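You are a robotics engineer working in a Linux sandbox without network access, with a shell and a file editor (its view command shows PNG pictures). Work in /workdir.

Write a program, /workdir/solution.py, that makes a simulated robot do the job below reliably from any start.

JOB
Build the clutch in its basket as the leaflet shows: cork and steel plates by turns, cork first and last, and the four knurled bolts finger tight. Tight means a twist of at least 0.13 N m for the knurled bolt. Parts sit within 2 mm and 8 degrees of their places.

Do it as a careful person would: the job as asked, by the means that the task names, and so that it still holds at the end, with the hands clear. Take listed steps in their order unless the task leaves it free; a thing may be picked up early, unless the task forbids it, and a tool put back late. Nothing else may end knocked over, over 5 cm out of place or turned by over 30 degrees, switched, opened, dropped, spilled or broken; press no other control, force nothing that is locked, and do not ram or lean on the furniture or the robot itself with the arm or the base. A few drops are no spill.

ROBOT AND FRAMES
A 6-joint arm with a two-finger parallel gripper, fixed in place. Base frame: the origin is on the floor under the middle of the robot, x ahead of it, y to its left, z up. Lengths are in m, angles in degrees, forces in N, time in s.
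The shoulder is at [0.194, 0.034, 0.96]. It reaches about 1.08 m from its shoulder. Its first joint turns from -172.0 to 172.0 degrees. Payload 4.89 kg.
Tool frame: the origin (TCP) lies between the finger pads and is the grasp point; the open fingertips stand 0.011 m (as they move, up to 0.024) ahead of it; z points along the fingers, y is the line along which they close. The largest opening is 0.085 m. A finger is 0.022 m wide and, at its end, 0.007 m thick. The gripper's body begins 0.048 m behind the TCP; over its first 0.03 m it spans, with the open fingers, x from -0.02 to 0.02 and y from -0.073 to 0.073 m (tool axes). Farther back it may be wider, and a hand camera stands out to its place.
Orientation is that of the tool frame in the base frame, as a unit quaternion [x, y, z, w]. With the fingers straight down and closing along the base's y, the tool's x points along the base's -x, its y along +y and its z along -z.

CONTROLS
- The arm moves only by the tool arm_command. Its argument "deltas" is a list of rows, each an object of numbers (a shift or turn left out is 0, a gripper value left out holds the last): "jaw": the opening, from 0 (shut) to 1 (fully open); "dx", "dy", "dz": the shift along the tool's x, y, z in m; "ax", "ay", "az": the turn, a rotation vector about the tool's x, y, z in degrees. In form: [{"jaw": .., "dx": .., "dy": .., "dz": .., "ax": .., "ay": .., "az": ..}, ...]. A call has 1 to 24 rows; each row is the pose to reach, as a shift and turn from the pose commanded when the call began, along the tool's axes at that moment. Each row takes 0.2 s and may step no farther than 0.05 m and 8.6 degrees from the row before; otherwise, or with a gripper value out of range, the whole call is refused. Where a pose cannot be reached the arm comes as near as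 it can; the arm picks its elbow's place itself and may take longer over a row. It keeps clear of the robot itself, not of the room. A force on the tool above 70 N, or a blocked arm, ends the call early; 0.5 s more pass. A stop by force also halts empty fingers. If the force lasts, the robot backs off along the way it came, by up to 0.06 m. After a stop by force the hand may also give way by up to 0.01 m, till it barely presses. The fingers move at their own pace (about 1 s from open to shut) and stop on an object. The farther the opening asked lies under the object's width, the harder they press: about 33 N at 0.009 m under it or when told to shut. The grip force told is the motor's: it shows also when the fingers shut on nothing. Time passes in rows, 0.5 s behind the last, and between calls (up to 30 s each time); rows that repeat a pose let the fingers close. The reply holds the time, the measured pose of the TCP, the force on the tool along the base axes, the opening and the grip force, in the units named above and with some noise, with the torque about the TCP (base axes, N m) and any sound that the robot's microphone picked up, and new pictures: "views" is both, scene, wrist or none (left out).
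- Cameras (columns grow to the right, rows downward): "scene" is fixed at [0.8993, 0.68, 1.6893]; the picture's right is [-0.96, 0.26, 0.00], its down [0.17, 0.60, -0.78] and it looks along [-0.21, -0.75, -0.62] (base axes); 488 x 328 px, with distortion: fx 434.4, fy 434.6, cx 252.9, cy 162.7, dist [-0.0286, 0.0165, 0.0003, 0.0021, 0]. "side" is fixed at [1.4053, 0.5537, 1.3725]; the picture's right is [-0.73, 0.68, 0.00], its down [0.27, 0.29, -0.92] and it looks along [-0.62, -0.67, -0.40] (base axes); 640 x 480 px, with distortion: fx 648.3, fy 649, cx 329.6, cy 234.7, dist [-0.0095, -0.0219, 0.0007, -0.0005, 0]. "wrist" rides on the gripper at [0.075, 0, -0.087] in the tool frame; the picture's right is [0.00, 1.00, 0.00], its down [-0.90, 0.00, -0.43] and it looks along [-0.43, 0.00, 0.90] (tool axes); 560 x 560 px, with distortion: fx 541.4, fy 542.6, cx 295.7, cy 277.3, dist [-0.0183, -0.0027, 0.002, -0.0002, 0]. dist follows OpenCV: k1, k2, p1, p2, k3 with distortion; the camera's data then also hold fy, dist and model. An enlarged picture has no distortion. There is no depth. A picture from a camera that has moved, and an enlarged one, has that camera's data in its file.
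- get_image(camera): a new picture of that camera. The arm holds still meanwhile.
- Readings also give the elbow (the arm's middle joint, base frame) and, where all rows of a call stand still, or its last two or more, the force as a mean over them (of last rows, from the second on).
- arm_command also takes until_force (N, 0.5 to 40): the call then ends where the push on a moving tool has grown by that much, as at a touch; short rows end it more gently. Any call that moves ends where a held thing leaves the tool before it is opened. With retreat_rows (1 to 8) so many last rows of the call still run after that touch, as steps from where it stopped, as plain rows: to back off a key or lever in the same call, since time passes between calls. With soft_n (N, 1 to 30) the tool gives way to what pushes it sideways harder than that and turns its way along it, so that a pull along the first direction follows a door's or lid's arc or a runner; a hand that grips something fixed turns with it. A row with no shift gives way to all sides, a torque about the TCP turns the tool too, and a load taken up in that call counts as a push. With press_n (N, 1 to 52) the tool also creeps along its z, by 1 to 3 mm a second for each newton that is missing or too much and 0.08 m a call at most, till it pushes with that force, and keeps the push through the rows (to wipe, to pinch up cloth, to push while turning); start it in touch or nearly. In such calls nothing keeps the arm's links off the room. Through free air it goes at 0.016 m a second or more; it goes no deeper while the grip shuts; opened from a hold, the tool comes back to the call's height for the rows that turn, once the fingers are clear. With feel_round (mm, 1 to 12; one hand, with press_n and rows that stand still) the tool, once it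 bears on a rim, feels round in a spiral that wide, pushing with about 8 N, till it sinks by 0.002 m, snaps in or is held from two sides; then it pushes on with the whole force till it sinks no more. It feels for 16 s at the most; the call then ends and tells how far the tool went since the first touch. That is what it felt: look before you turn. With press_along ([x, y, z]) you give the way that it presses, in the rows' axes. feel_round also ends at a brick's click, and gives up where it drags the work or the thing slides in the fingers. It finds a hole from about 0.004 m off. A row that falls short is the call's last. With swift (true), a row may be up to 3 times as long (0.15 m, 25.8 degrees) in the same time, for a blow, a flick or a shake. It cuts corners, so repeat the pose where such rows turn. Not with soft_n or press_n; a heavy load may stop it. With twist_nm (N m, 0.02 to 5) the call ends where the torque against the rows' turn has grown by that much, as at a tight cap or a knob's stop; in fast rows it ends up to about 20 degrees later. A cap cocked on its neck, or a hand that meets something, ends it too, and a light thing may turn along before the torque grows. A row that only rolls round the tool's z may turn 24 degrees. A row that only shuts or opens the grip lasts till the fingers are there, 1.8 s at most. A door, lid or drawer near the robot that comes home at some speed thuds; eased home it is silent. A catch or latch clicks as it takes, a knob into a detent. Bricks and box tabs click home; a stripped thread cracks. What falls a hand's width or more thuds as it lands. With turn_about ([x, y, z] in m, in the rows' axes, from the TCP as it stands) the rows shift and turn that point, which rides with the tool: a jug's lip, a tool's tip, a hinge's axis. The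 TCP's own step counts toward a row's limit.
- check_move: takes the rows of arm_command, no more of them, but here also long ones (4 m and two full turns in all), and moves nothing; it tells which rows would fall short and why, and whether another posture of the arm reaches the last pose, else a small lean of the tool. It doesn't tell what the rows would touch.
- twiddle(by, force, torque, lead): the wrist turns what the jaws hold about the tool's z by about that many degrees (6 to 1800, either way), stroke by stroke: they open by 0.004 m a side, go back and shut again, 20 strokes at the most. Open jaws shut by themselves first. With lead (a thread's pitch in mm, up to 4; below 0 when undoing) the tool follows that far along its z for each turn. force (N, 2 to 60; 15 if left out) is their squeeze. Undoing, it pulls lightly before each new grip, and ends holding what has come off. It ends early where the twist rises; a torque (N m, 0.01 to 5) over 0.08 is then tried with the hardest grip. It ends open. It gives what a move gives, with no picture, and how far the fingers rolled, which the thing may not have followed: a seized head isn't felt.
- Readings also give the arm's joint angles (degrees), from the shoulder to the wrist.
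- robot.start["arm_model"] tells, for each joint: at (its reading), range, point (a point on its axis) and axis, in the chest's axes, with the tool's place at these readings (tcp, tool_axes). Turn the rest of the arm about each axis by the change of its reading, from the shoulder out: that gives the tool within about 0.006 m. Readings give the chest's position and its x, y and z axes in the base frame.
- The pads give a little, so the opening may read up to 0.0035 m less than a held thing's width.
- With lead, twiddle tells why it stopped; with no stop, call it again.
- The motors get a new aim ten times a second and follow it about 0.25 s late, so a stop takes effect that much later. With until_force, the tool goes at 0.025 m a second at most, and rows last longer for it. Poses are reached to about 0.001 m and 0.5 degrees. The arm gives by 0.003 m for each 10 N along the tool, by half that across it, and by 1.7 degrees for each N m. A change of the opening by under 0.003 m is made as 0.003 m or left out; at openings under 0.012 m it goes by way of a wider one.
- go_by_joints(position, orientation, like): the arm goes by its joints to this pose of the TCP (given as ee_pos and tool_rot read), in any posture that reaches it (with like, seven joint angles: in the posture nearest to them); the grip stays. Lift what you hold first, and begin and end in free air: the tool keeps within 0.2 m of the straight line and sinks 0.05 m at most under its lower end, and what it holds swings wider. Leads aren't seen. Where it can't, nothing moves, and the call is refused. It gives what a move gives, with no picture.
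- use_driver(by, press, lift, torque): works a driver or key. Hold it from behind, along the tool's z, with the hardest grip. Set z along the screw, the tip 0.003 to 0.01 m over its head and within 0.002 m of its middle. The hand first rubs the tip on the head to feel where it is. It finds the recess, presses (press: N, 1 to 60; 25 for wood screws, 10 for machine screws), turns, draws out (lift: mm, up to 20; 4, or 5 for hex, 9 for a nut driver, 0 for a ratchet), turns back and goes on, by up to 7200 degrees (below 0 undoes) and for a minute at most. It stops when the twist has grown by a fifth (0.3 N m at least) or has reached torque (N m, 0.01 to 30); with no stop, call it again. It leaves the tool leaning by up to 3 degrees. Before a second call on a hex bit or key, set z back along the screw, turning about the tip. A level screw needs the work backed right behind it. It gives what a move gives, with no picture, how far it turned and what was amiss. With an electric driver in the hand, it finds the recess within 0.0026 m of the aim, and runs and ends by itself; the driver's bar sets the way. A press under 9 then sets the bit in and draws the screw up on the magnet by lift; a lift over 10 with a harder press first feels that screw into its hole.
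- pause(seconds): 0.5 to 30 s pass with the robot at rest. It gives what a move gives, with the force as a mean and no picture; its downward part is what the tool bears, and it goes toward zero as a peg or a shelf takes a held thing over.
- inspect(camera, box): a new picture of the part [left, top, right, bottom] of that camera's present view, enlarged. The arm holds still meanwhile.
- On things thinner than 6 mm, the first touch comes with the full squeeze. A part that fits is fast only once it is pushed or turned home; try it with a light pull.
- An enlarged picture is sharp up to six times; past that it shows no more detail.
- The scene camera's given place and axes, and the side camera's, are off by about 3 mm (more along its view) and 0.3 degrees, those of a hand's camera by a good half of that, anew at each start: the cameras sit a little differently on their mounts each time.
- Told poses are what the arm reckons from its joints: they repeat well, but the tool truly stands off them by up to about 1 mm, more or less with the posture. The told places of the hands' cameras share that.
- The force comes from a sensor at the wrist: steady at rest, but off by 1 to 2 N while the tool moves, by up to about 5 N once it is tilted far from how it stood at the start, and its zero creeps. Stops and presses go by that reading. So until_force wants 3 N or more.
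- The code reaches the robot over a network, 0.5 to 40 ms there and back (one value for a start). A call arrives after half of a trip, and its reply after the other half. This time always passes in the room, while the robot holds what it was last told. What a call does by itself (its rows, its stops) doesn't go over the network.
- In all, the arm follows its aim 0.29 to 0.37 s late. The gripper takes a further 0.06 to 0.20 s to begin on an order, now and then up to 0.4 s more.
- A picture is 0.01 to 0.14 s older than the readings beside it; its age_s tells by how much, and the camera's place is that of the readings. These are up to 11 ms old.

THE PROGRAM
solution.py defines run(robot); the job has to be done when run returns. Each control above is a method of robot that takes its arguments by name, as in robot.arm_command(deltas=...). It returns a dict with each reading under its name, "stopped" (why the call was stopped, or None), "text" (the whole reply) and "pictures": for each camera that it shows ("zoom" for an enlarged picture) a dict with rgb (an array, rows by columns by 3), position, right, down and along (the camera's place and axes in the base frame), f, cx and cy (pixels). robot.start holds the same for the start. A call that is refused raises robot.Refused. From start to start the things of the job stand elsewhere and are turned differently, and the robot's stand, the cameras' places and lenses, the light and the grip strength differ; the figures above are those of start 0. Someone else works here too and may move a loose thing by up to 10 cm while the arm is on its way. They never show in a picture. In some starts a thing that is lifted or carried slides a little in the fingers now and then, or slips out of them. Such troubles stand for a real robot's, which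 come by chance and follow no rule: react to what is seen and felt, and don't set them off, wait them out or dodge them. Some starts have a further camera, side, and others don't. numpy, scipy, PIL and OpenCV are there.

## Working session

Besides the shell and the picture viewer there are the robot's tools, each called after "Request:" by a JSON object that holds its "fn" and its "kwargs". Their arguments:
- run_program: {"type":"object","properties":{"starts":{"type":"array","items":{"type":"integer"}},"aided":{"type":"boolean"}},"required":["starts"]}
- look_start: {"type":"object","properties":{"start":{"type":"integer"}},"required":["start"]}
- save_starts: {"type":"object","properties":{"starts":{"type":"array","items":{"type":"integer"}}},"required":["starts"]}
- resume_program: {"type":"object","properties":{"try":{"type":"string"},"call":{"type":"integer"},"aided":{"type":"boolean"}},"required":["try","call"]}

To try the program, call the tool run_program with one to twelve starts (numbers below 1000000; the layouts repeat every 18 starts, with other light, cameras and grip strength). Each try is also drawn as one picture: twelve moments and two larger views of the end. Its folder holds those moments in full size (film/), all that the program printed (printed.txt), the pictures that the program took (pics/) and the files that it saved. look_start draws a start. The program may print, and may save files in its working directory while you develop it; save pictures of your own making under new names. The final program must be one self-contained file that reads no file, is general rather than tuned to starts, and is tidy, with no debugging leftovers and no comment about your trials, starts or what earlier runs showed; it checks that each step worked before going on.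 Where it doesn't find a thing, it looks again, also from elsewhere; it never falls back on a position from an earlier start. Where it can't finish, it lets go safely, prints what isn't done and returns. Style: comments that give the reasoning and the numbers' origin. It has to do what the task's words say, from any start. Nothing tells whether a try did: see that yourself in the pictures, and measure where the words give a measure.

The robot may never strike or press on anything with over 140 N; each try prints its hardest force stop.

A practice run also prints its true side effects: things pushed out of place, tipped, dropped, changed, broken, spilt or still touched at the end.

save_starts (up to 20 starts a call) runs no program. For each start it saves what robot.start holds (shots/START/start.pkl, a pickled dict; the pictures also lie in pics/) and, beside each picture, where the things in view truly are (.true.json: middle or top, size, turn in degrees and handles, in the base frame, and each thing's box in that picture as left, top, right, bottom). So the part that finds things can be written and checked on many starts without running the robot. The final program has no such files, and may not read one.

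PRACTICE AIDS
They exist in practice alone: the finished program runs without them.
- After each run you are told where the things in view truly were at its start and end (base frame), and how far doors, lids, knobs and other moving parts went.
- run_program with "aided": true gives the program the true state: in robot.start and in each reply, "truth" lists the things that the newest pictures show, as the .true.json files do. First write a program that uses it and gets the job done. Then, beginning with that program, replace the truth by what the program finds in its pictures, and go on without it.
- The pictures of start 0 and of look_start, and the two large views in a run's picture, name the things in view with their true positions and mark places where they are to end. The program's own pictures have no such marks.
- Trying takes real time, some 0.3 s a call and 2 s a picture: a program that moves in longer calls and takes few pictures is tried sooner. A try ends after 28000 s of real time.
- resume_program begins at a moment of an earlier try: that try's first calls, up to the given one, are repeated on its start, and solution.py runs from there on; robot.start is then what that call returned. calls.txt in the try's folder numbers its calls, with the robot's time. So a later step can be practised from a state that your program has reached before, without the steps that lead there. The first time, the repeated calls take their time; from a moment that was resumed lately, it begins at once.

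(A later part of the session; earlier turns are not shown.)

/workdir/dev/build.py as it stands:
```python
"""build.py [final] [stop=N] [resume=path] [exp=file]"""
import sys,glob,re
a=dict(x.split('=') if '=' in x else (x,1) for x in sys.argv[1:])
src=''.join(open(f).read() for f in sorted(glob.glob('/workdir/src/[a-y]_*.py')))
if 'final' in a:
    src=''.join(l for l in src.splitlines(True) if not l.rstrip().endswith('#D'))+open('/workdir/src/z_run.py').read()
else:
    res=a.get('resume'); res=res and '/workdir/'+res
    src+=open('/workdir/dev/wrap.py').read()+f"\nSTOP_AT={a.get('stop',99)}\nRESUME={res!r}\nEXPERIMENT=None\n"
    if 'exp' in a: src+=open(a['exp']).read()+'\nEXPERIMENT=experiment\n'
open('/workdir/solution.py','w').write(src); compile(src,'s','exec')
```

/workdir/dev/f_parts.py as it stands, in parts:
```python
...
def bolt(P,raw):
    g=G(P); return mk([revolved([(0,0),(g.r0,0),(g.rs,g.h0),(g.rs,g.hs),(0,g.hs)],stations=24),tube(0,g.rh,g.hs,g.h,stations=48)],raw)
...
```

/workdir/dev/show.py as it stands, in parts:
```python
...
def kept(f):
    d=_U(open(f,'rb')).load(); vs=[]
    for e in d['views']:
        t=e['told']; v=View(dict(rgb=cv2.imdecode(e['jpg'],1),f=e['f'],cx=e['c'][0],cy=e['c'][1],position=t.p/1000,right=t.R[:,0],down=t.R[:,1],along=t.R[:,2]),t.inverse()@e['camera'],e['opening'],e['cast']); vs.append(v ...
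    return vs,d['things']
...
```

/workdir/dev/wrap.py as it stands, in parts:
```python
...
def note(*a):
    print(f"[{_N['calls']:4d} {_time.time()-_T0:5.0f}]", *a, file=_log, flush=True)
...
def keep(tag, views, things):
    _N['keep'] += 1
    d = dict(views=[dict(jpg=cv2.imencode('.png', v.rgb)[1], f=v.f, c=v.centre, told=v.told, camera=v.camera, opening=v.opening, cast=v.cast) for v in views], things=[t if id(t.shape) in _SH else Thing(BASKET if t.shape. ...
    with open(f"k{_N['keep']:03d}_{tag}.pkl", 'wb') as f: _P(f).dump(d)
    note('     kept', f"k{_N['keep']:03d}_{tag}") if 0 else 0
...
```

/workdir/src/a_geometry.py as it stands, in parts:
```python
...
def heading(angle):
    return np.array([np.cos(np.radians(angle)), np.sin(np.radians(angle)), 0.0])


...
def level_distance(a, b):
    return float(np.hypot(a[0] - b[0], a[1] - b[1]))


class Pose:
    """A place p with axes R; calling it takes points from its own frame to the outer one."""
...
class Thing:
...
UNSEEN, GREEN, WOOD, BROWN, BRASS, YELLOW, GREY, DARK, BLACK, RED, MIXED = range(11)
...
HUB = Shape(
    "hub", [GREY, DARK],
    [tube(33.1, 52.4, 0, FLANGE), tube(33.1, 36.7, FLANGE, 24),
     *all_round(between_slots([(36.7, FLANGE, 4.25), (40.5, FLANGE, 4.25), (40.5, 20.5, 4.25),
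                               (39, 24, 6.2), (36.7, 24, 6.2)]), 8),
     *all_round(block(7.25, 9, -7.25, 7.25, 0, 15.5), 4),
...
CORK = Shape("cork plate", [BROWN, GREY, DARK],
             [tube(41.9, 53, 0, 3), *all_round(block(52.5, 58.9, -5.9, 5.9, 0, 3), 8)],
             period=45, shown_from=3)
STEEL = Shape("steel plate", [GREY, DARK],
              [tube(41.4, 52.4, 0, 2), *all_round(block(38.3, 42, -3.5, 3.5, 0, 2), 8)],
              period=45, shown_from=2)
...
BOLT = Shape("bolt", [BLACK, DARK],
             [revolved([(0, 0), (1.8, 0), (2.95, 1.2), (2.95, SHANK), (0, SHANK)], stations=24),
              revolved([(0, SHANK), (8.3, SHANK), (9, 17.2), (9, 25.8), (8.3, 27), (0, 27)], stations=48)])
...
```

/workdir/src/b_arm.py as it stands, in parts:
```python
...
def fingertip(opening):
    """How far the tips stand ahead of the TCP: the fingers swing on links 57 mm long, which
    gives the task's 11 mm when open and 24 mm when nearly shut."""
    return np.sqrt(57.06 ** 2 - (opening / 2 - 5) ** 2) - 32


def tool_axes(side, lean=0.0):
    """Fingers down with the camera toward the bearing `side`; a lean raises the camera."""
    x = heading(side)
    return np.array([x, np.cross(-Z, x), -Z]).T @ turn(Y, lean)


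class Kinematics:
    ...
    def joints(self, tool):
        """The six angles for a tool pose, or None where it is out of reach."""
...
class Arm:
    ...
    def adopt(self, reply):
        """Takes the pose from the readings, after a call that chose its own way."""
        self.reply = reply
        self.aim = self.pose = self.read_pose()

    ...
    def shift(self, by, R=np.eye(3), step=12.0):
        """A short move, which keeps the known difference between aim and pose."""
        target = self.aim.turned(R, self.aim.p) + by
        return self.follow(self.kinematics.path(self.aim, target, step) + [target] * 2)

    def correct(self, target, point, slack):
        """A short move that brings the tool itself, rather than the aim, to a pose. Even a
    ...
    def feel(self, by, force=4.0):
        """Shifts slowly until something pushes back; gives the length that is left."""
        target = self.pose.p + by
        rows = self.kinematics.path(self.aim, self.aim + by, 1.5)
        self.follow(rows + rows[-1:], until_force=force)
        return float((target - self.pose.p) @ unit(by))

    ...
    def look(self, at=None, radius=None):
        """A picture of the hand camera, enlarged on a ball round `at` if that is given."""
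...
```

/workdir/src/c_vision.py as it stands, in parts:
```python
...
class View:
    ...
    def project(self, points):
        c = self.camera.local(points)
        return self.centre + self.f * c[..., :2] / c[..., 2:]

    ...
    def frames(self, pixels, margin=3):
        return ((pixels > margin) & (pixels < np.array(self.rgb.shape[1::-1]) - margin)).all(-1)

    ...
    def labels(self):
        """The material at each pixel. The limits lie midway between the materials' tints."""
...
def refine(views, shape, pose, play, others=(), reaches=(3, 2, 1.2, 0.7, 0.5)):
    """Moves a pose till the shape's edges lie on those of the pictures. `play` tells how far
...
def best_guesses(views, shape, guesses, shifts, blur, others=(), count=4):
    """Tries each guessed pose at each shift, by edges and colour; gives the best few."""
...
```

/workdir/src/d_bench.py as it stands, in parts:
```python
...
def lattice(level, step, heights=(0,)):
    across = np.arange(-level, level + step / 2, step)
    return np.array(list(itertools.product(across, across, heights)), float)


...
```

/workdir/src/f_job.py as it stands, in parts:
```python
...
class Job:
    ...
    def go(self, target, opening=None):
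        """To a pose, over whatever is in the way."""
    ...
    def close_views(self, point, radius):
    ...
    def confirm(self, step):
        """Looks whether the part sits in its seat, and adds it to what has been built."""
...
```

View /workdir/pics/leaf_a.png

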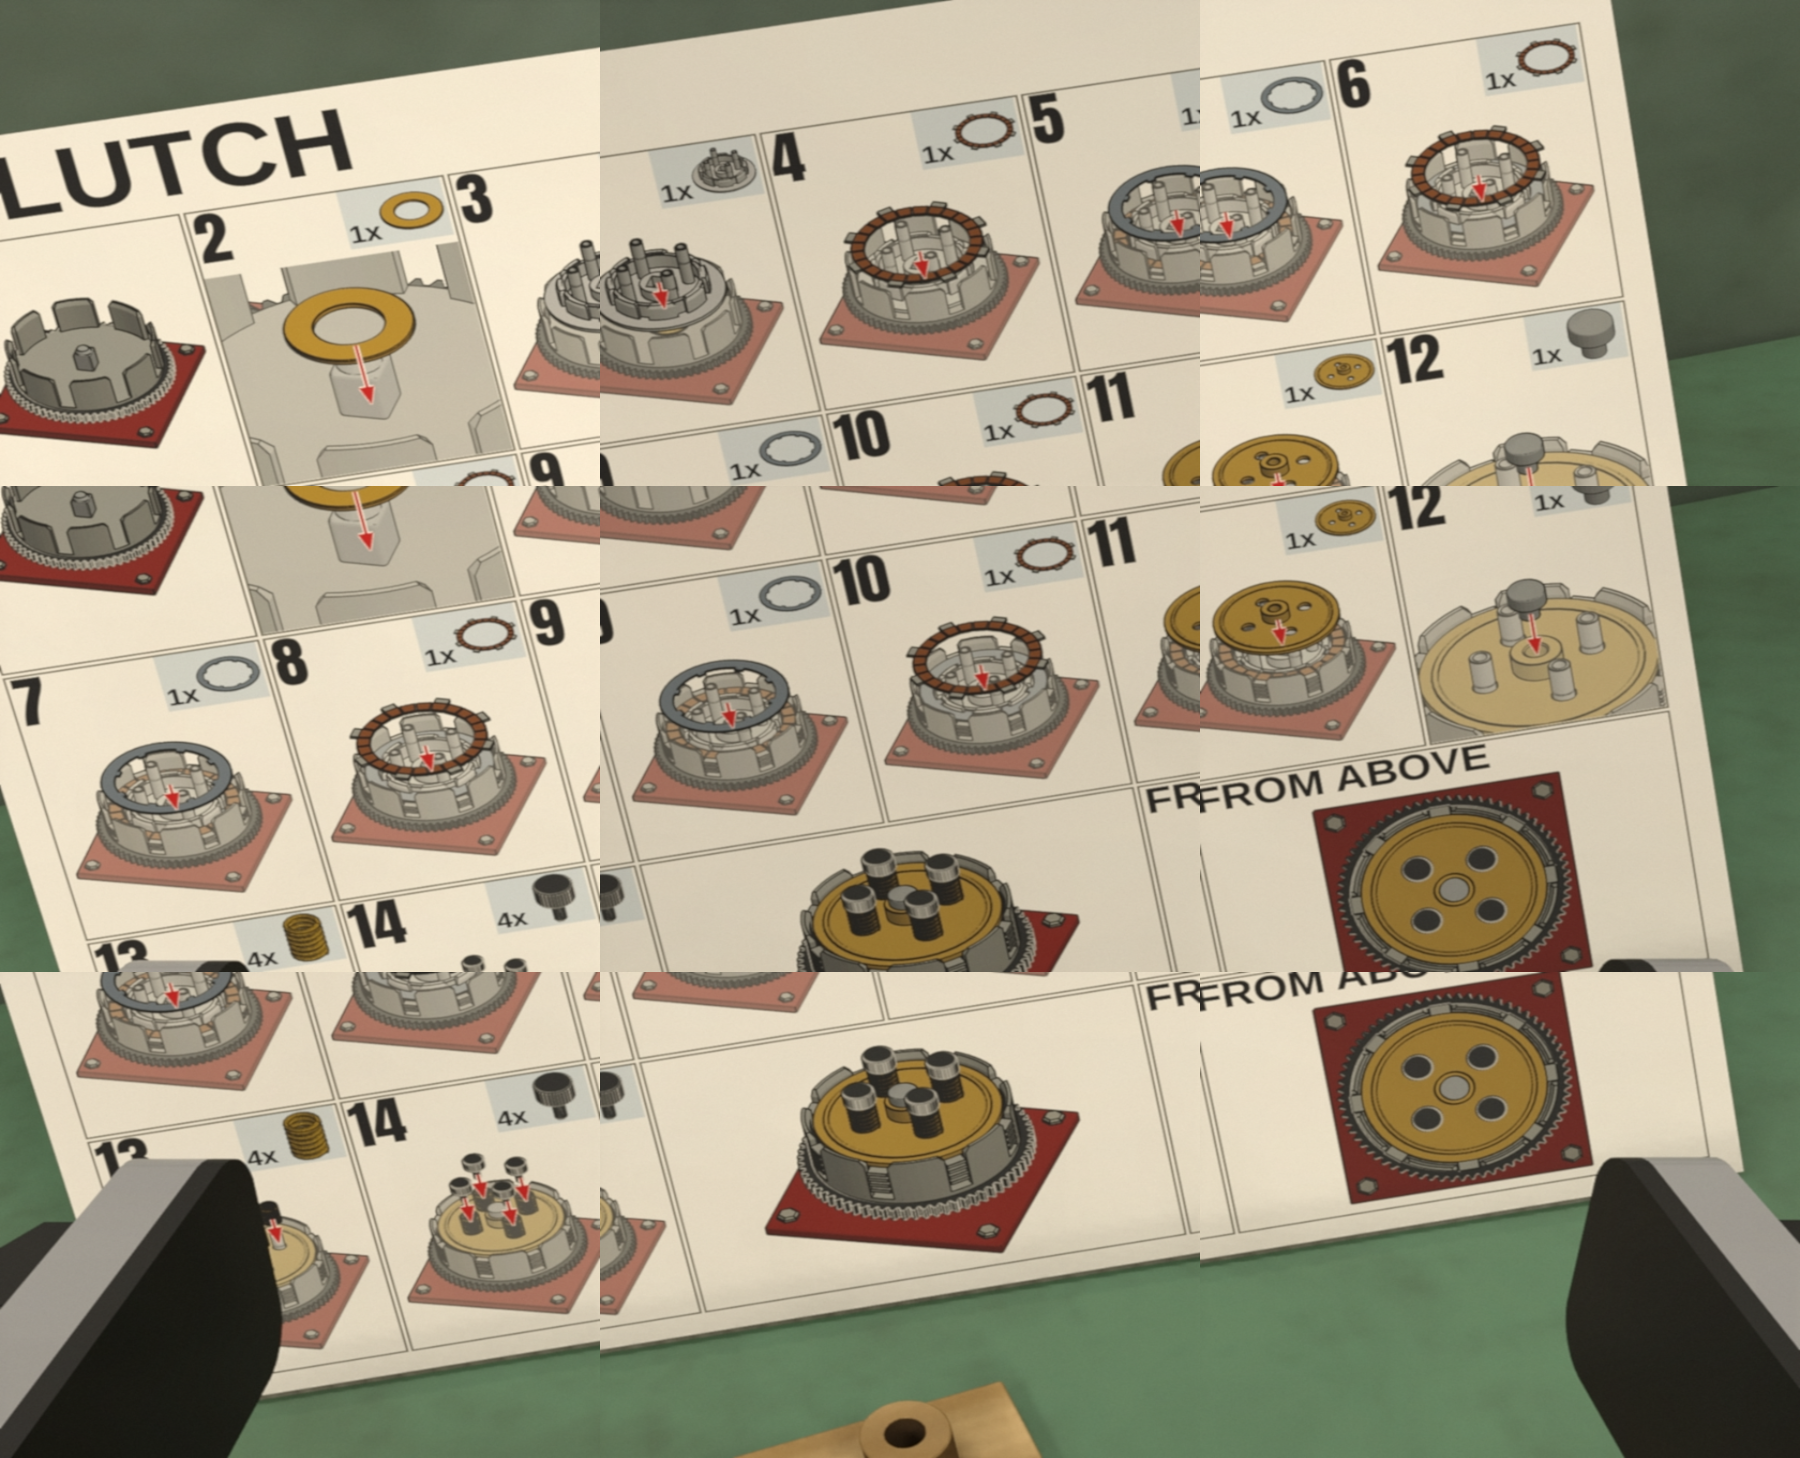

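```bash
cd /workdir && cat > dev/x_tw.py <<'EOF'
def experiment(job):
    arm=job.arm; step=job.steps[0]; robot=job.robot
    arm.adopt(robot.start); job.load=None
    job.loose=[t for t in job.loose if level_distance(t.centre,[82.7,-687.3])>5]
    job.confirm(step)
    seat=job.seat(step); bolt=job.groups[HUB].pose@job.built[HUB][-1].pose
    k=arm.kinematics
    tools=[Pose(bolt(Z*(19+fingertip(18))),tool_axes(a)) for a in range(0,360,2)]
    tool=min(tools,key=lambda t:abs(k.joints(t)[5]+166))
    job.go(tool+Z*22,25)
    v=arm.look(bolt(Z*20),35); pose=refine([v],BOLT,bolt,(1,.2,.1,.1),[]); note('hover',(pose.p-bolt.p).round(2)); keep('hover',[v],[Thing(BOLT,pose)])
    tool=tool+(pose.p-bolt.p)
    arm.correct(tool+Z*12,Z*fingertip(18),0.7); note(arm.feel(-Z*12),arm.reply['stopped'])
    def show(tag):
        r=arm.reply; note(tag,r['clock'],r['contact_force'],r['wrist_torque'],r['gripper_width'],r['grasp_force'],r['joint angles'][-1],(np.array(r['ee_pos'])*1000-tool.p).round(1),r['stopped'])
    def rows(a,n,dz,jaw,first=1):
        return [dict(jaw=jaw/85)]*first+[dict(az=a*i/n,dz=dz*i/n/1000,jaw=jaw/85) for i in list(range(1,n+1))]
    for i in range(6):
        arm.reply=robot.arm_command(deltas=rows(330,14,330/360,14)); show('turn')
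        arm.reply=robot.arm_command(deltas=rows(-330,14,0,24)); show('back')
    arm.reply=robot.arm_command(deltas=[dict(jaw=8/85)]*2); show('grip')
    for i in range(8):
        arm.reply=robot.arm_command(deltas=rows(40,8,40/360,8,0),twist_nm=0.1); show('turn')
        if arm.reply['stopped']: break
    note(arm.reply['text'])
    for i in range(10):
        arm.reply=robot.arm_command(deltas=[dict(az=2)]*3); show('creep')
        if abs(arm.reply['wrist_torque'][2])>0.35: break
    arm.reply=robot.arm_command(deltas=[dict(jaw=25/85)]*2); show('open')
    arm.adopt(arm.reply); note(arm.aim.p-tool.p)
    arm.shift(Z*25)
    views=job.close_views(bolt(Z*20),50)
    pose,=best_guesses(views,BOLT,[bolt],lattice(0,1,np.arange(-10,1,.5)),0.6,count=1)
    pose=refine(views,BOLT,pose,(1,2,2,2),[]); note('after',(pose.p-bolt.p).round(2)); keep('after',views,[Thing(BOLT,pose)])
EOF
python3 dev/build.py resume=runs/016_start13/cp0397.pkl exp=dev/x_tw.py
```

```text
(no output)
```

Request:
{"fn": "resume_program", "kwargs": {"try": "022_start13", "call": 419}}

```text
start 13: the program ran to its end; ended at 734 s after 47 calls; force stops 0; side effects: none; picture: runs/024_start13/film.png
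truly, at the start (base frame, m): thrust washer middle [0.659, -0.415, 0.759], turned -130.0 degrees; clutch hub middle [0.363, -0.348, 0.764], turned 75.0 degrees; pressure plate middle [0.297, -0.682, 0.759], turned -49.0 degrees; cork plate middle [0.589, -0.136, 0.759], turned -135.0 degrees; steel plate middle [0.232, -0.454, 0.759], turned -134.0 degrees; cork plate middle [0.483, -0.242, 0.759], turned -135.0 degrees; steel plate middle [0.128, -0.561, 0.759], turned -134.0 degrees; cork plate middle [0.691, -0.238, 0.759], turned -135.0 degrees; steel plate middle [0.336, -0.554, 0.759], turned -134.0 degrees; cork plate middle [0.585, -0.344, 0.759], turned -135.0 degrees; thrust button middle [0.343, -0.562, 0.758], turned 63.0 degrees; clutch spring middle [0.45, -0.158, 0.752], turned -178.0 degrees; clutch spring middle [0.736, -0.066, 0.76], turned -150.0 degrees; clutch spring middle [0.643, 0.045, 0.752], turned -41.0 degrees; clutch spring middle [0.698, -0.028, 0.748], turned 34.0 degrees; knurled bolt middle [0.008, -0.721, 0.749], turned -7.0 degrees
truly, at the end (base frame, m): clutch hub middle [0.456, -0.456, 0.8], turned 45.0 degrees; pressure plate middle [0.456, -0.456, 0.806], turned -45.0 degrees; cork plate middle [0.456, -0.456, 0.796], turned -135.0 degrees; cork plate middle [0.456, -0.456, 0.786], turned -135.0 degrees; steel plate middle [0.456, -0.456, 0.789], turned -45.0 degrees; cork plate middle [0.456, -0.456, 0.781], turned -135.0 degrees; cork plate middle [0.456, -0.456, 0.791], turned -135.0 degrees; thrust button middle [0.456, -0.455, 0.813], turned 71.0 degrees; clutch spring middle [0.43, -0.456, 0.814], turned 159.0 degrees; clutch spring middle [0.482, -0.456, 0.814], turned 165.0 degrees; clutch spring middle [0.455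, -0.482, 0.814], turned -103.0 degrees; clutch spring middle [0.456, -0.431, 0.814], turned -165.0 degrees; knurled bolt middle [0.008, -0.721, 0.749], turned -7.0 degrees; knurled bolt middle [0.047, -0.652, 0.765], turned -136.0 degrees; knurled bolt middle [0.43, -0.456, 0.823], turned -107.0 degrees; knurled bolt middle [0.124, -0.841, 0.749], turned -49.0 degrees
steps left 4 clock 734.3
```

```bash
cd /workdir; cat runs/024_start13/log.txt | cut -c1-200
```

```text
[ 401     6]   confirm 0.92 [-0.01 -0.06  0.24] [-0.1  0.1  0. ]
[ 405    20] hover [ 0.26  0.29 -0.01]
[ 407    24] 2.0921601731060946e-05 None
[ 408    73] turn 649.0 [0.0, -0.5, 0.9] [0.08, 0.01, 0.02] 0.0179 16.8 164.1 [-0.8 -0.4 -1.2] None
[ 409    84] back 652.9 [-0.1, -0.8, 1.2] [0.07, -0.01, -0.01] 0.0236 0.1 -166.1 [-0.8 -0.3 -1.2] None
[ 410   136] turn 657.0 [0.1, -0.3, 0.7] [0.01, -0.01, 0.0] 0.0179 16.6 163.8 [-0.8 -0.6 -2.2] None
[ 411   144] back 660.9 [-0.1, -0.7, 1.0] [0.04, 0.0, -0.01] 0.0239 0.1 -166.0 [-0.7 -0.5 -2.2] None
[ 412   197] turn 665.2 [-0.2, -0.6, 0.8] [0.04, -0.04, 0.01] 0.0175 16.7 163.9 [-0.8 -0.4 -3.2] None
[ 413   208] back 669.5 [-0.1, -0.7, 0.8] [0.05, -0.04, -0.01] 0.0239 0.1 -166.0 [-0.7 -0.4 -3.1] None
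[ 414   251] turn 673.8 [-0.5, -0.9, 1.0] [0.1, -0.08, 0.01] 0.0179 16.4 164.0 [-0.7 -0.6 -4.1] None
[ 415   263] back 677.8 [0.3, -0.1, 1.3] [-0.04, 0.02, 0.0] 0.0236 0.0 -165.9 [-0.6 -0.6 -4. ] None
[ 416   314] turn 682.1 [-0.5, -0.1, 1.2] [0.01, -0.09, 0.01] 0.0179 17.2 163.8 [-0.9 -0.6 -4.7] None
[ 417   324] back 686.0 [0.2, -1.1, 0.9] [0.11, 0.02, -0.01] 0.0239 0.0 -165.9 [-0.7 -0.8 -4.5] None
[ 418   368] turn 690.2 [-0.3, -0.9, 0.9] [0.11, -0.03, 0.01] 0.0175 16.5 164.1 [-0.5 -0.6 -5.4] None
[ 419   378] back 694.2 [-0.5, -0.6, 0.8] [0.05, -0.07, -0.02] 0.0239 0.0 -166.1 [-1.  -0.6 -5.3] None
[ 420   392] grip 695.6 [0.9, 0.1, 1.0] [0.04, -0.06, -0.01] 0.0179 22.1 -166.1 [-0.6 -0.4 -5.2] None
[ 421   422] turn 697.9 [0.0, -0.6, 0.8] [0.02, -0.02, 0.0] 0.0179 21.1 -126.1 [-0.4 -0.4 -5.3] None
[ 422   450] turn 700.2 [-0.1, -0.8, 1.3] [0.06, -0.01, 0.01] 0.0179 21.9 -86.1 [-0.4 -0.5 -5.4] None
[ 423   484] turn 702.5 [-0.2, -1.2, 0.7] [0.11, -0.01, 0.04] 0.0179 21.9 -46.2 [-0.5 -0.5 -5.5] None
[ 424   514] turn 704.8 [-0.8, -0.7, 0.7] [0.03, -0.08, 0.1] 0.0179 21.4 -6.3 [-0.5 -0.6 -5.6] None
[ 425   549] turn 707.5 [-0.9, -1.0, 1.2] [0.09, -0.08, 0.14] 0.0179 22.2 33.8 [-0.6 -0.8 -5.7] None
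[ 426   580] turn 709.8 [-0.6, -0.7, 0.7] [0.08, -0.06, 0.1] 0.0175 21.6 73.6 [-0.7 -0.7 -5.7] None
[ 427   624] turn 712.9 [0.1, -0.5, 1.6] [0.03, 0.03, 0.06] 0.0179 21.3 113.9 [-0.7 -0.5 -5.7] None
[ 428   641]   STOPPED arm_command stopped in row 4: the torque grew by the amount asked; the commanded pose is now the measured one
[ 428   641] turn 714.2 [-0.4, -0.7, 0.8] [0.02, -0.04, -0.1] 0.0179 21.8 124.8 [-0.7 -0.5 -5.7] stopped in row 4: the torque grew by the amount asked; the commanded pose is now the measured one
[ 428   641] clock: 714.2
ee_pos: [0.4297, -0.4557, 0.8535]
tool_rot: [0.997, -0.078, -0.001, 0.0]
contact_force: [-0.4, -0.7, 0.8]
wrist_torque: [0.02, -0.04, -0.1]
gripper_width: 0.0179
grasp_force: 21.8
joint angles: [-64.1, 23.9, 0.0, 106.3, 130.2, 90.1, 124.8]
elbow: [0.1411, -0.1522, 1.3488]
joints allow a turn about the tool's z of: [50.0, -300.0]
chest position: [-0.0002, -0.0, 0.9599]
chest axes: [[1.0, 0.0, 0.0], [0.0, 1.0, 0.0], [0.0, 0.0, 1.0]]
stopped in row 4: the torque grew by the amount asked; the commanded pose is now the measured one
[ 429   658] creep 715.5 [-0.4, -0.2, 1.2] [0.05, -0.06, 0.09] 0.0179 21.7 126.3 [-0.7 -0.4 -5.7] None
[ 430   675] creep 716.9 [-0.2, -0.3, 1.1] [0.04, -0.04, 0.07] 0.0179 22.0 128.3 [-0.7 -0.4 -5.7] None
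[ 431   693] creep 718.2 [-0.3, -0.2, 1.1] [-0.03, -0.07, 0.09] 0.0179 22.6 130.2 [-0.6 -0.5 -5.7] None
[ 432   710] creep 719.5 [0.0, -1.4, 1.0] [0.14, -0.01, 0.07] 0.0179 22.8 132.1 [-0.6 -0.5 -5.7] None
[ 433   727] creep 720.8 [0.3, -0.5, 1.0] [0.01, 0.05, 0.08] 0.0179 22.3 134.1 [-0.5 -0.5 -5.7] None
[ 434   744] creep 722.1 [-0.2, 0.1, 0.8] [-0.06, -0.02, 0.08] 0.0179 21.4 136.2 [-0.5 -0.5 -5.7] None
[ 435   759] creep 723.4 [-0.1, -0.7, 1.4] [0.05, -0.03, 0.04] 0.0179 21.7 138.1 [-0.5 -0.5 -5.7] None
[ 436   775] creep 724.7 [-0.1, -1.2, 1.1] [0.13, -0.04, 0.05] 0.0175 21.5 140.1 [-0.5 -0.5 -5.7] None
[ 437   792] creep 726.0 [0.2, -0.4, 1.0] [0.03, 0.01, 0.07] 0.0175 22.2 142.2 [-0.4 -0.5 -5.7] None
[ 438   810] creep 727.3 [0.0, -0.7, 0.7] [0.05, -0.02, 0.08] 0.0175 22.1 144.1 [-0.4 -0.6 -5.7] None
[ 439   819] open 728.8 [0.1, -0.6, 0.5] [0.04, 0.01, -0.01] 0.0247 0.0 144.3 [-0.4 -0.6 -5.7] None
[ 439   819] [-0.4381155  -0.62660329 -5.69342757]
[ 444   826] after [-0.07  0.16 -5.27]
```

```bash
cd /workdir && sed -n '428,446p' runs/024_start13/calls.txt && cat > dev/x_tw.py <<'EOF'
def experiment(job):
    arm=job.arm; robot=job.robot
    def show(tag):
        r=arm.reply; note(tag,r['clock'],r['contact_force'],r['wrist_torque'],r['gripper_width'],r['grasp_force'],r['joint angles'][-1],r['ee_pos'],r['stopped'],r.get('fingers rolled'),r.get('strokes'),r['text'].split('\n')[-1] if 'strokes' in r else '')
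    arm.reply=robot.start; show('start')
    arm.reply=robot.twiddle(by=720,force=60,torque=0.2,lead=1.0); show('tw0.2')
    arm.reply=robot.twiddle(by=90,force=60,torque=0.2,lead=1.0); show('again')
    arm.reply=robot.twiddle(by=90,force=60,torque=0.32,lead=1.0); show('0.32')
EOF
python3 dev/build.py resume=runs/016_start13/cp0397.pkl exp=dev/x_tw.py
```

```text
428 642.3 s arm_command
429 644.9 s arm_command
430 649.0 s arm_command
431 652.9 s arm_command
432 657.0 s arm_command
433 660.9 s arm_command
434 665.2 s arm_command
435 669.5 s arm_command
436 673.8 s arm_command
437 677.8 s arm_command
438 682.1 s arm_command
439 686.0 s arm_command
440 690.2 s arm_command
441 694.2 s arm_command
442 695.6 s arm_command
443 697.9 s arm_command
444 700.2 s arm_command
445 702.5 s arm_command
446 704.8 s arm_command
```

Request:
{"fn": "resume_program", "kwargs": {"try": "024_start13", "call": 441}}

```text
start 13: the program ran to its end; ended at 781 s after 3 calls; force stops 0; side effects: none; picture: runs/025_start13/film.png
truly, at the start (base frame, m): thrust washer middle [0.659, -0.415, 0.759], turned -130.0 degrees; clutch hub middle [0.363, -0.348, 0.764], turned 75.0 degrees; pressure plate middle [0.297, -0.682, 0.759], turned -49.0 degrees; cork plate middle [0.589, -0.136, 0.759], turned -135.0 degrees; steel plate middle [0.232, -0.454, 0.759], turned -134.0 degrees; cork plate middle [0.483, -0.242, 0.759], turned -135.0 degrees; steel plate middle [0.128, -0.561, 0.759], turned -134.0 degrees; cork plate middle [0.691, -0.238, 0.759], turned -135.0 degrees; steel plate middle [0.336, -0.554, 0.759], turned -134.0 degrees; cork plate middle [0.585, -0.344, 0.759], turned -135.0 degrees; thrust button middle [0.343, -0.562, 0.758], turned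 63.0 degrees; clutch spring middle [0.45, -0.158, 0.752], turned -178.0 degrees; clutch spring middle [0.736, -0.066, 0.76], turned -150.0 degrees; clutch spring middle [0.643, 0.045, 0.752], turned -41.0 degrees; clutch spring middle [0.698, -0.028, 0.748], turned 34.0 degrees; knurled bolt middle [0.008, -0.721, 0.749], turned -7.0 degrees
truly, at the end (base frame, m): clutch hub middle [0.456, -0.456, 0.8], turned 45.0 degrees; pressure plate middle [0.456, -0.457, 0.806], turned -46.0 degrees; cork plate middle [0.456, -0.456, 0.796], turned -135.0 degrees; cork plate middle [0.456, -0.456, 0.786], turned -135.0 degrees; cork plate middle [0.456, -0.456, 0.781], turned -135.0 degrees; cork plate middle [0.456, -0.456, 0.791], turned -135.0 degrees; thrust button middle [0.457, -0.457, 0.813], turned 62.0 degrees; clutch spring middle [0.431, -0.456, 0.814], turned 150.0 degrees; clutch spring middle [0.482, -0.456, 0.814], turned 165.0 degrees; clutch spring middle [0.456, -0.483, 0.814], turned -99.0 degrees; clutch spring middle [0.456, -0.431, 0.814], turned 148.0 degrees; knurled bolt middle [0.008, -0.721, 0.749], turned -7.0 degrees; knurled bolt middle [0.047, -0.652, 0.765], turned -136.0 degrees; knurled bolt middle [0.43, -0.456, 0.823], turned -114.0 degrees; knurled bolt middle [0.124, -0.841, 0.749], turned -49.0 degrees; washer board middle [0.604, -0.48, 0.754], turned -130.0 degrees
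steps left 4 clock 781.4
```

```bash
cd /workdir; cat runs/025_start13/log.txt | cut -c1-300
```

```text
[ 397   338] start 694.2 [-0.5, -0.6, 0.8] [0.05, -0.07, -0.02] 0.0239 0.1 -166.1 [0.4294, -0.4557, 0.8539] None None None 
[ 398   812] tw0.2 756.8 [-0.7, -0.4, 0.8] [-0.01, -0.12, -0.01] 0.027 0.2 24.4 [0.4299, -0.4559, 0.8536] None 720.0 6 strokes: 6
[ 399   941]   STOPPED twiddle the twist at the wrist rose to the torque asked for
[ 399   941] again 772.7 [-0.6, -1.0, 0.5] [0.11, -0.1, -0.02] 0.0277 0.0 64.7 [0.4298, -0.4562, 0.8537] the twist at the wrist rose to the torque asked for 37.0 2 stopped: the twist at the wrist rose to the torque asked for
[ 400  1027] 0.32 781.4 [-0.6, -0.4, 0.0] [0.01, -0.11, -0.02] 0.027 0.1 154.8 [0.4299, -0.4558, 0.8538] None 90.0 2 strokes: 2
```

```bash
cd /workdir && cat > dev/x_tw.py <<'EOF'
def experiment(job):
    arm=job.arm; robot=job.robot
    def yaw():
        r=robot.get_image(camera='wrist')
        return [(t['yaw'],t['centre'][2]) for t in r['truth'] if 'bolt' in t['name'] and t['centre'][2]>0.8]
    def show(tag):
        r=arm.reply; note(tag,r['clock'],r['contact_force'],r['wrist_torque'],r['gripper_width'],r['grasp_force'],r['joint angles'][-1],r['ee_pos'][2],bool(r['stopped']))
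    arm.reply=robot.start; show('start'); note(yaw())
    arm.reply=robot.arm_command(deltas=[dict(jaw=0)]*2); show('grip')
    arm.reply=robot.arm_command(deltas=[dict(az=20*i,dz=0.0002*i/4) for i in range(1,5)]); show('t80'); note(yaw())
    for i in range(11):
        arm.reply=robot.arm_command(deltas=[dict(az=6*i) for i in range(1,3)]); show('t12'); note(yaw())
    for T in (0.13,0.16,0.19,0.22):
        arm.reply=robot.arm_command(deltas=[dict(jaw=23/85),dict(az=-20),dict(az=-20),dict(az=-20,jaw=0)]); show('regrip')
        arm.reply=robot.arm_command(deltas=[dict(az=4*i) for i in range(1,7)],twist_nm=T); show(f'T{T}'); note(yaw())
    arm.reply=robot.arm_command(deltas=[dict(jaw=23/85)]); show('open'); note(yaw())
EOF
python3 dev/build.py resume=runs/016_start13/cp0397.pkl exp=dev/x_tw.py
```

```text
(no output)
```

Request:
{"fn": "resume_program", "kwargs": {"try": "024_start13", "call": 441, "aided": true}}

```text
start 13: the program ran to its end; ended at 731 s after 40 calls; force stops 0; side effects: none; picture: runs/026_start13/film.png
truly, at the start (base frame, m): thrust washer middle [0.659, -0.415, 0.759], turned -130.0 degrees; clutch hub middle [0.363, -0.348, 0.764], turned 75.0 degrees; pressure plate middle [0.297, -0.682, 0.759], turned -49.0 degrees; cork plate middle [0.589, -0.136, 0.759], turned -135.0 degrees; steel plate middle [0.232, -0.454, 0.759], turned -134.0 degrees; cork plate middle [0.483, -0.242, 0.759], turned -135.0 degrees; steel plate middle [0.128, -0.561, 0.759], turned -134.0 degrees; cork plate middle [0.691, -0.238, 0.759], turned -135.0 degrees; steel plate middle [0.336, -0.554, 0.759], turned -134.0 degrees; cork plate middle [0.585, -0.344, 0.759], turned -135.0 degrees; thrust button middle [0.343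, -0.562, 0.758], turned 63.0 degrees; clutch spring middle [0.45, -0.158, 0.752], turned -178.0 degrees; clutch spring middle [0.736, -0.066, 0.76], turned -150.0 degrees; clutch spring middle [0.643, 0.045, 0.752], turned -41.0 degrees; clutch spring middle [0.698, -0.028, 0.748], turned 34.0 degrees; knurled bolt middle [0.008, -0.721, 0.749], turned -7.0 degrees
truly, at the end (base frame, m): clutch hub middle [0.456, -0.456, 0.8], turned 45.0 degrees; pressure plate middle [0.456, -0.457, 0.806], turned -45.0 degrees; cork plate middle [0.456, -0.456, 0.796], turned -135.0 degrees; cork plate middle [0.456, -0.456, 0.786], turned -135.0 degrees; cork plate middle [0.456, -0.456, 0.781], turned -135.0 degrees; cork plate middle [0.456, -0.456, 0.791], turned -135.0 degrees; thrust button middle [0.457, -0.457, 0.813], turned 63.0 degrees; clutch spring middle [0.431, -0.457, 0.814], turned 150.0 degrees; clutch spring middle [0.482, -0.457, 0.814], turned 166.0 degrees; clutch spring middle [0.456, -0.483, 0.814], turned -99.0 degrees; clutch spring middle [0.456, -0.431, 0.814], turned 148.0 degrees; knurled bolt middle [0.008, -0.721, 0.749], turned -7.0 degrees; knurled bolt middle [0.047, -0.652, 0.765], turned -136.0 degrees; knurled bolt middle [0.43, -0.456, 0.823], turned -107.0 degrees; knurled bolt middle [0.124, -0.841, 0.749], turned -49.0 degrees; washer board middle [0.604, -0.48, 0.754], turned -130.0 degrees
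steps left 4 clock 730.8
```

```bash
cd /workdir; cat runs/026_start13/log.txt | cut -c1-200
```

```text
[ 397     8] start 694.2 [-0.5, -0.6, 0.8] [0.05, -0.07, -0.02] 0.0239 0.1 -166.1 0.8539 False
[ 398     9] [(75.0, 0.824)]
[ 399    23] grip 695.8 [0.5, -0.5, 1.2] [0.06, -0.05, 0.0] 0.0179 25.1 -166.1 0.854 False
[ 400    40] t80 697.3 [0.0, -1.2, 0.5] [0.09, -0.04, 0.02] 0.0179 24.7 -86.2 0.8538 False
[ 401    41] [(-5.0, 0.823)]
[ 402    56] t12 698.5 [0.1, -0.9, 0.9] [0.05, -0.02, 0.01] 0.0179 24.8 -74.0 0.8538 False
[ 403    57] [(-17.0, 0.823)]
[ 404    72] t12 699.6 [0.0, -0.7, 0.4] [0.04, -0.03, 0.01] 0.0179 24.2 -62.0 0.8538 False
[ 405    73] [(-29.0, 0.823)]
[ 406    86] t12 700.8 [-0.6, -0.4, 1.1] [0.0, -0.07, 0.05] 0.0179 24.8 -50.3 0.8537 False
[ 407    87] [(-41.0, 0.823)]
[ 408   100] t12 701.9 [-0.3, -0.4, 1.3] [0.0, -0.02, 0.05] 0.0179 24.8 -38.2 0.8537 False
[ 409   102] [(-53.0, 0.823)]
[ 410   115] t12 703.1 [-0.3, -0.8, 0.8] [0.07, -0.01, 0.05] 0.0179 24.9 -26.2 0.8537 False
[ 411   116] [(-65.0, 0.823)]
[ 412   130] t12 704.2 [-0.3, -0.8, 1.1] [0.09, 0.0, 0.08] 0.0179 24.5 -14.2 0.8536 False
[ 413   131] [(-77.0, 0.823)]
[ 414   144] t12 705.4 [-0.9, -0.4, 0.6] [0.01, -0.11, 0.1] 0.0179 25.4 -2.4 0.8536 False
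[ 415   145] [(-89.0, 0.823)]
[ 416   160] t12 706.6 [-0.4, -0.6, 0.9] [0.01, -0.03, 0.15] 0.0179 24.5 9.6 0.8536 False
[ 417   161] [(-100.0, 0.823)]
[ 418   176] t12 707.9 [-1.2, -0.7, 0.9] [0.06, -0.15, 0.11] 0.0175 24.8 21.6 0.8536 False
[ 419   177] [(-100.0, 0.823)]
[ 420   189] t12 709.0 [-0.6, -0.5, 0.7] [0.02, -0.07, 0.19] 0.0179 24.8 33.5 0.8536 False
[ 421   191] [(-104.0, 0.823)]
[ 422   203] t12 710.1 [-0.6, -1.5, 1.2] [0.04, -0.07, 0.07] 0.0179 24.2 45.8 0.8536 False
[ 423   205] [(-105.0, 0.823)]
[ 424   223] regrip 712.9 [-0.8, -0.4, 0.5] [0.0, -0.09, 0.06] 0.0175 24.1 25.7 0.8536 False
[ 425   240]   STOPPED arm_command stopped in row 3: the torque grew by the amount asked; the commanded pose is now the measured one
[ 425   240] T0.13 714.3 [-0.1, -0.6, 1.2] [0.01, -0.02, -0.11] 0.0179 23.9 34.8 0.8537 True
[ 426   241] [(-105.0, 0.823)]
[ 427   259] regrip 717.1 [-0.5, -1.1, 1.1] [0.1, -0.05, 0.0] 0.0179 24.6 14.5 0.8537 False
[ 428   284]   STOPPED arm_command stopped in row 6: the torque grew by the amount asked; the commanded pose is now the measured one
[ 428   284] T0.16 719.3 [-0.3, -1.0, 1.1] [0.07, -0.06, -0.14] 0.0175 25.0 32.5 0.8537 True
[ 429   285] [(-105.0, 0.823)]
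[ 430   304] regrip 721.8 [0.1, -1.0, 1.0] [0.08, -0.02, -0.03] 0.0179 25.4 12.1 0.8537 False
[ 431   336]   STOPPED arm_command stopped in row 6: the torque grew by the amount asked; the commanded pose is now the measured one
[ 431   336] T0.19 724.3 [-0.4, -1.2, 0.9] [0.09, -0.07, -0.08] 0.0179 24.9 35.2 0.8537 True
[ 432   337] [(-106.0, 0.823)]
[ 433   355] regrip 726.9 [-0.1, -1.2, 0.8] [0.13, -0.12, 0.0] 0.0179 25.0 14.9 0.8538 False
[ 434   389] T0.22 729.6 [-0.4, -0.7, 0.6] [0.03, -0.01, 0.14] 0.0179 24.7 38.6 0.8536 False
[ 435   390] [(-107.0, 0.823)]
[ 436   397] open 730.8 [-0.1, -0.7, 0.7] [0.04, 0.0, -0.03] 0.0236 0.0 39.2 0.8536 False
[ 437   398] [(-107.0, 0.823)]
```

```bash
cd /workdir && cat > /tmp/col.py <<'EOF'
__name__='x'
exec(open('/workdir/dev/show.py').read())
names='UNSEEN GREEN WOOD BROWN BRASS YELLOW GREY DARK BLACK RED MIXED'.split()
for f in sorted(glob.glob('/workdir/runs/01[3-6]*/k*_confirm.pkl')):
    vs,ts=kept(f); t=ts[0]
    if t.shape in (CORK,STEEL,HUB):
        pts=t.pose(np.array([r*heading(a)+Z*(4 if t.shape is HUB else t.shape.height) for r in (45,47,49) for a in range(0,360,5)]))
        L=np.concatenate([v.labels[tuple(np.int32(p[v.frames(p)]).T[::-1])] for v in vs for p in [v.project(pts)]])
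        print(f[14:17],f[-16:-12],t.shape.name,{names[i]:round(c/len(L),2) for i,c in enumerate(np.bincount(L).tolist()) if c/len(L)>0.02})
EOF
python3 /tmp/col.py; grep -h -E "confirm|hover|load " runs/01[3-6]_start13/log.txt | cut -c13-90 | awk '{printf "%s %s; ", $1,$2} END{print ""}'
```

```text
014 k011 hub {'GREY': 0.98}
014 k018 cork plate {'BROWN': 0.86, 'GREY': 0.11, 'DARK': 0.02}
014 k023 steel plate {'GREY': 0.86, 'DARK': 0.13}
014 k029 cork plate {'BROWN': 0.95, 'GREY': 0.04}
015 k034 steel plate {'GREY': 0.9, 'DARK': 0.1}
015 k039 cork plate {'BROWN': 0.99}
015 k044 steel plate {'GREY': 0.81, 'DARK': 0.19}
015 k049 cork plate {'BROWN': 1.0}
hover 0.89; load 0.92; load 0.9; confirm 0.95; hover 0.62; load 0.62; load 0.62; confirm 0.75; hover 0.82; load 0.72; load 0.66; load 0.69; load 0.65; confirm 0.87; hover 0.82; load 0.72; load 0.69; confirm 0.91; hover 0.75; load 0.73; load 0.63; load 0.67; confirm 0.85; hover 0.86; load 0.73; load 0.73; confirm 0.93; hover 0.64; load 0.67; load 0.61; confirm 0.86; hover 0.86; load 0.68; load 0.6; confirm 0.93; hover 0.75; load 0.71; load 0.63; confirm 0.92; hover 0.8; load 0.75; load 0.79; confirm 0.88; hover 0.65; load 0.41; load 0.41; confirm 0.9; hover 0.7; load 0.49; load 0.52; confirm 0.72; hover 0.74; load 0.56; load 0.54; load 0.54; load 0.53; load 0.62; load 0.62; confirm 0.68; hover 0.75; load 0.6; load 0.64; load 0.62; load 0.63; load 0.59; load 0.62; hover 0.81; load 0.69; load 0.71; confirm 0.82; hover 0.77; load 0.69; load 0.66; confirm 0.81; 
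```

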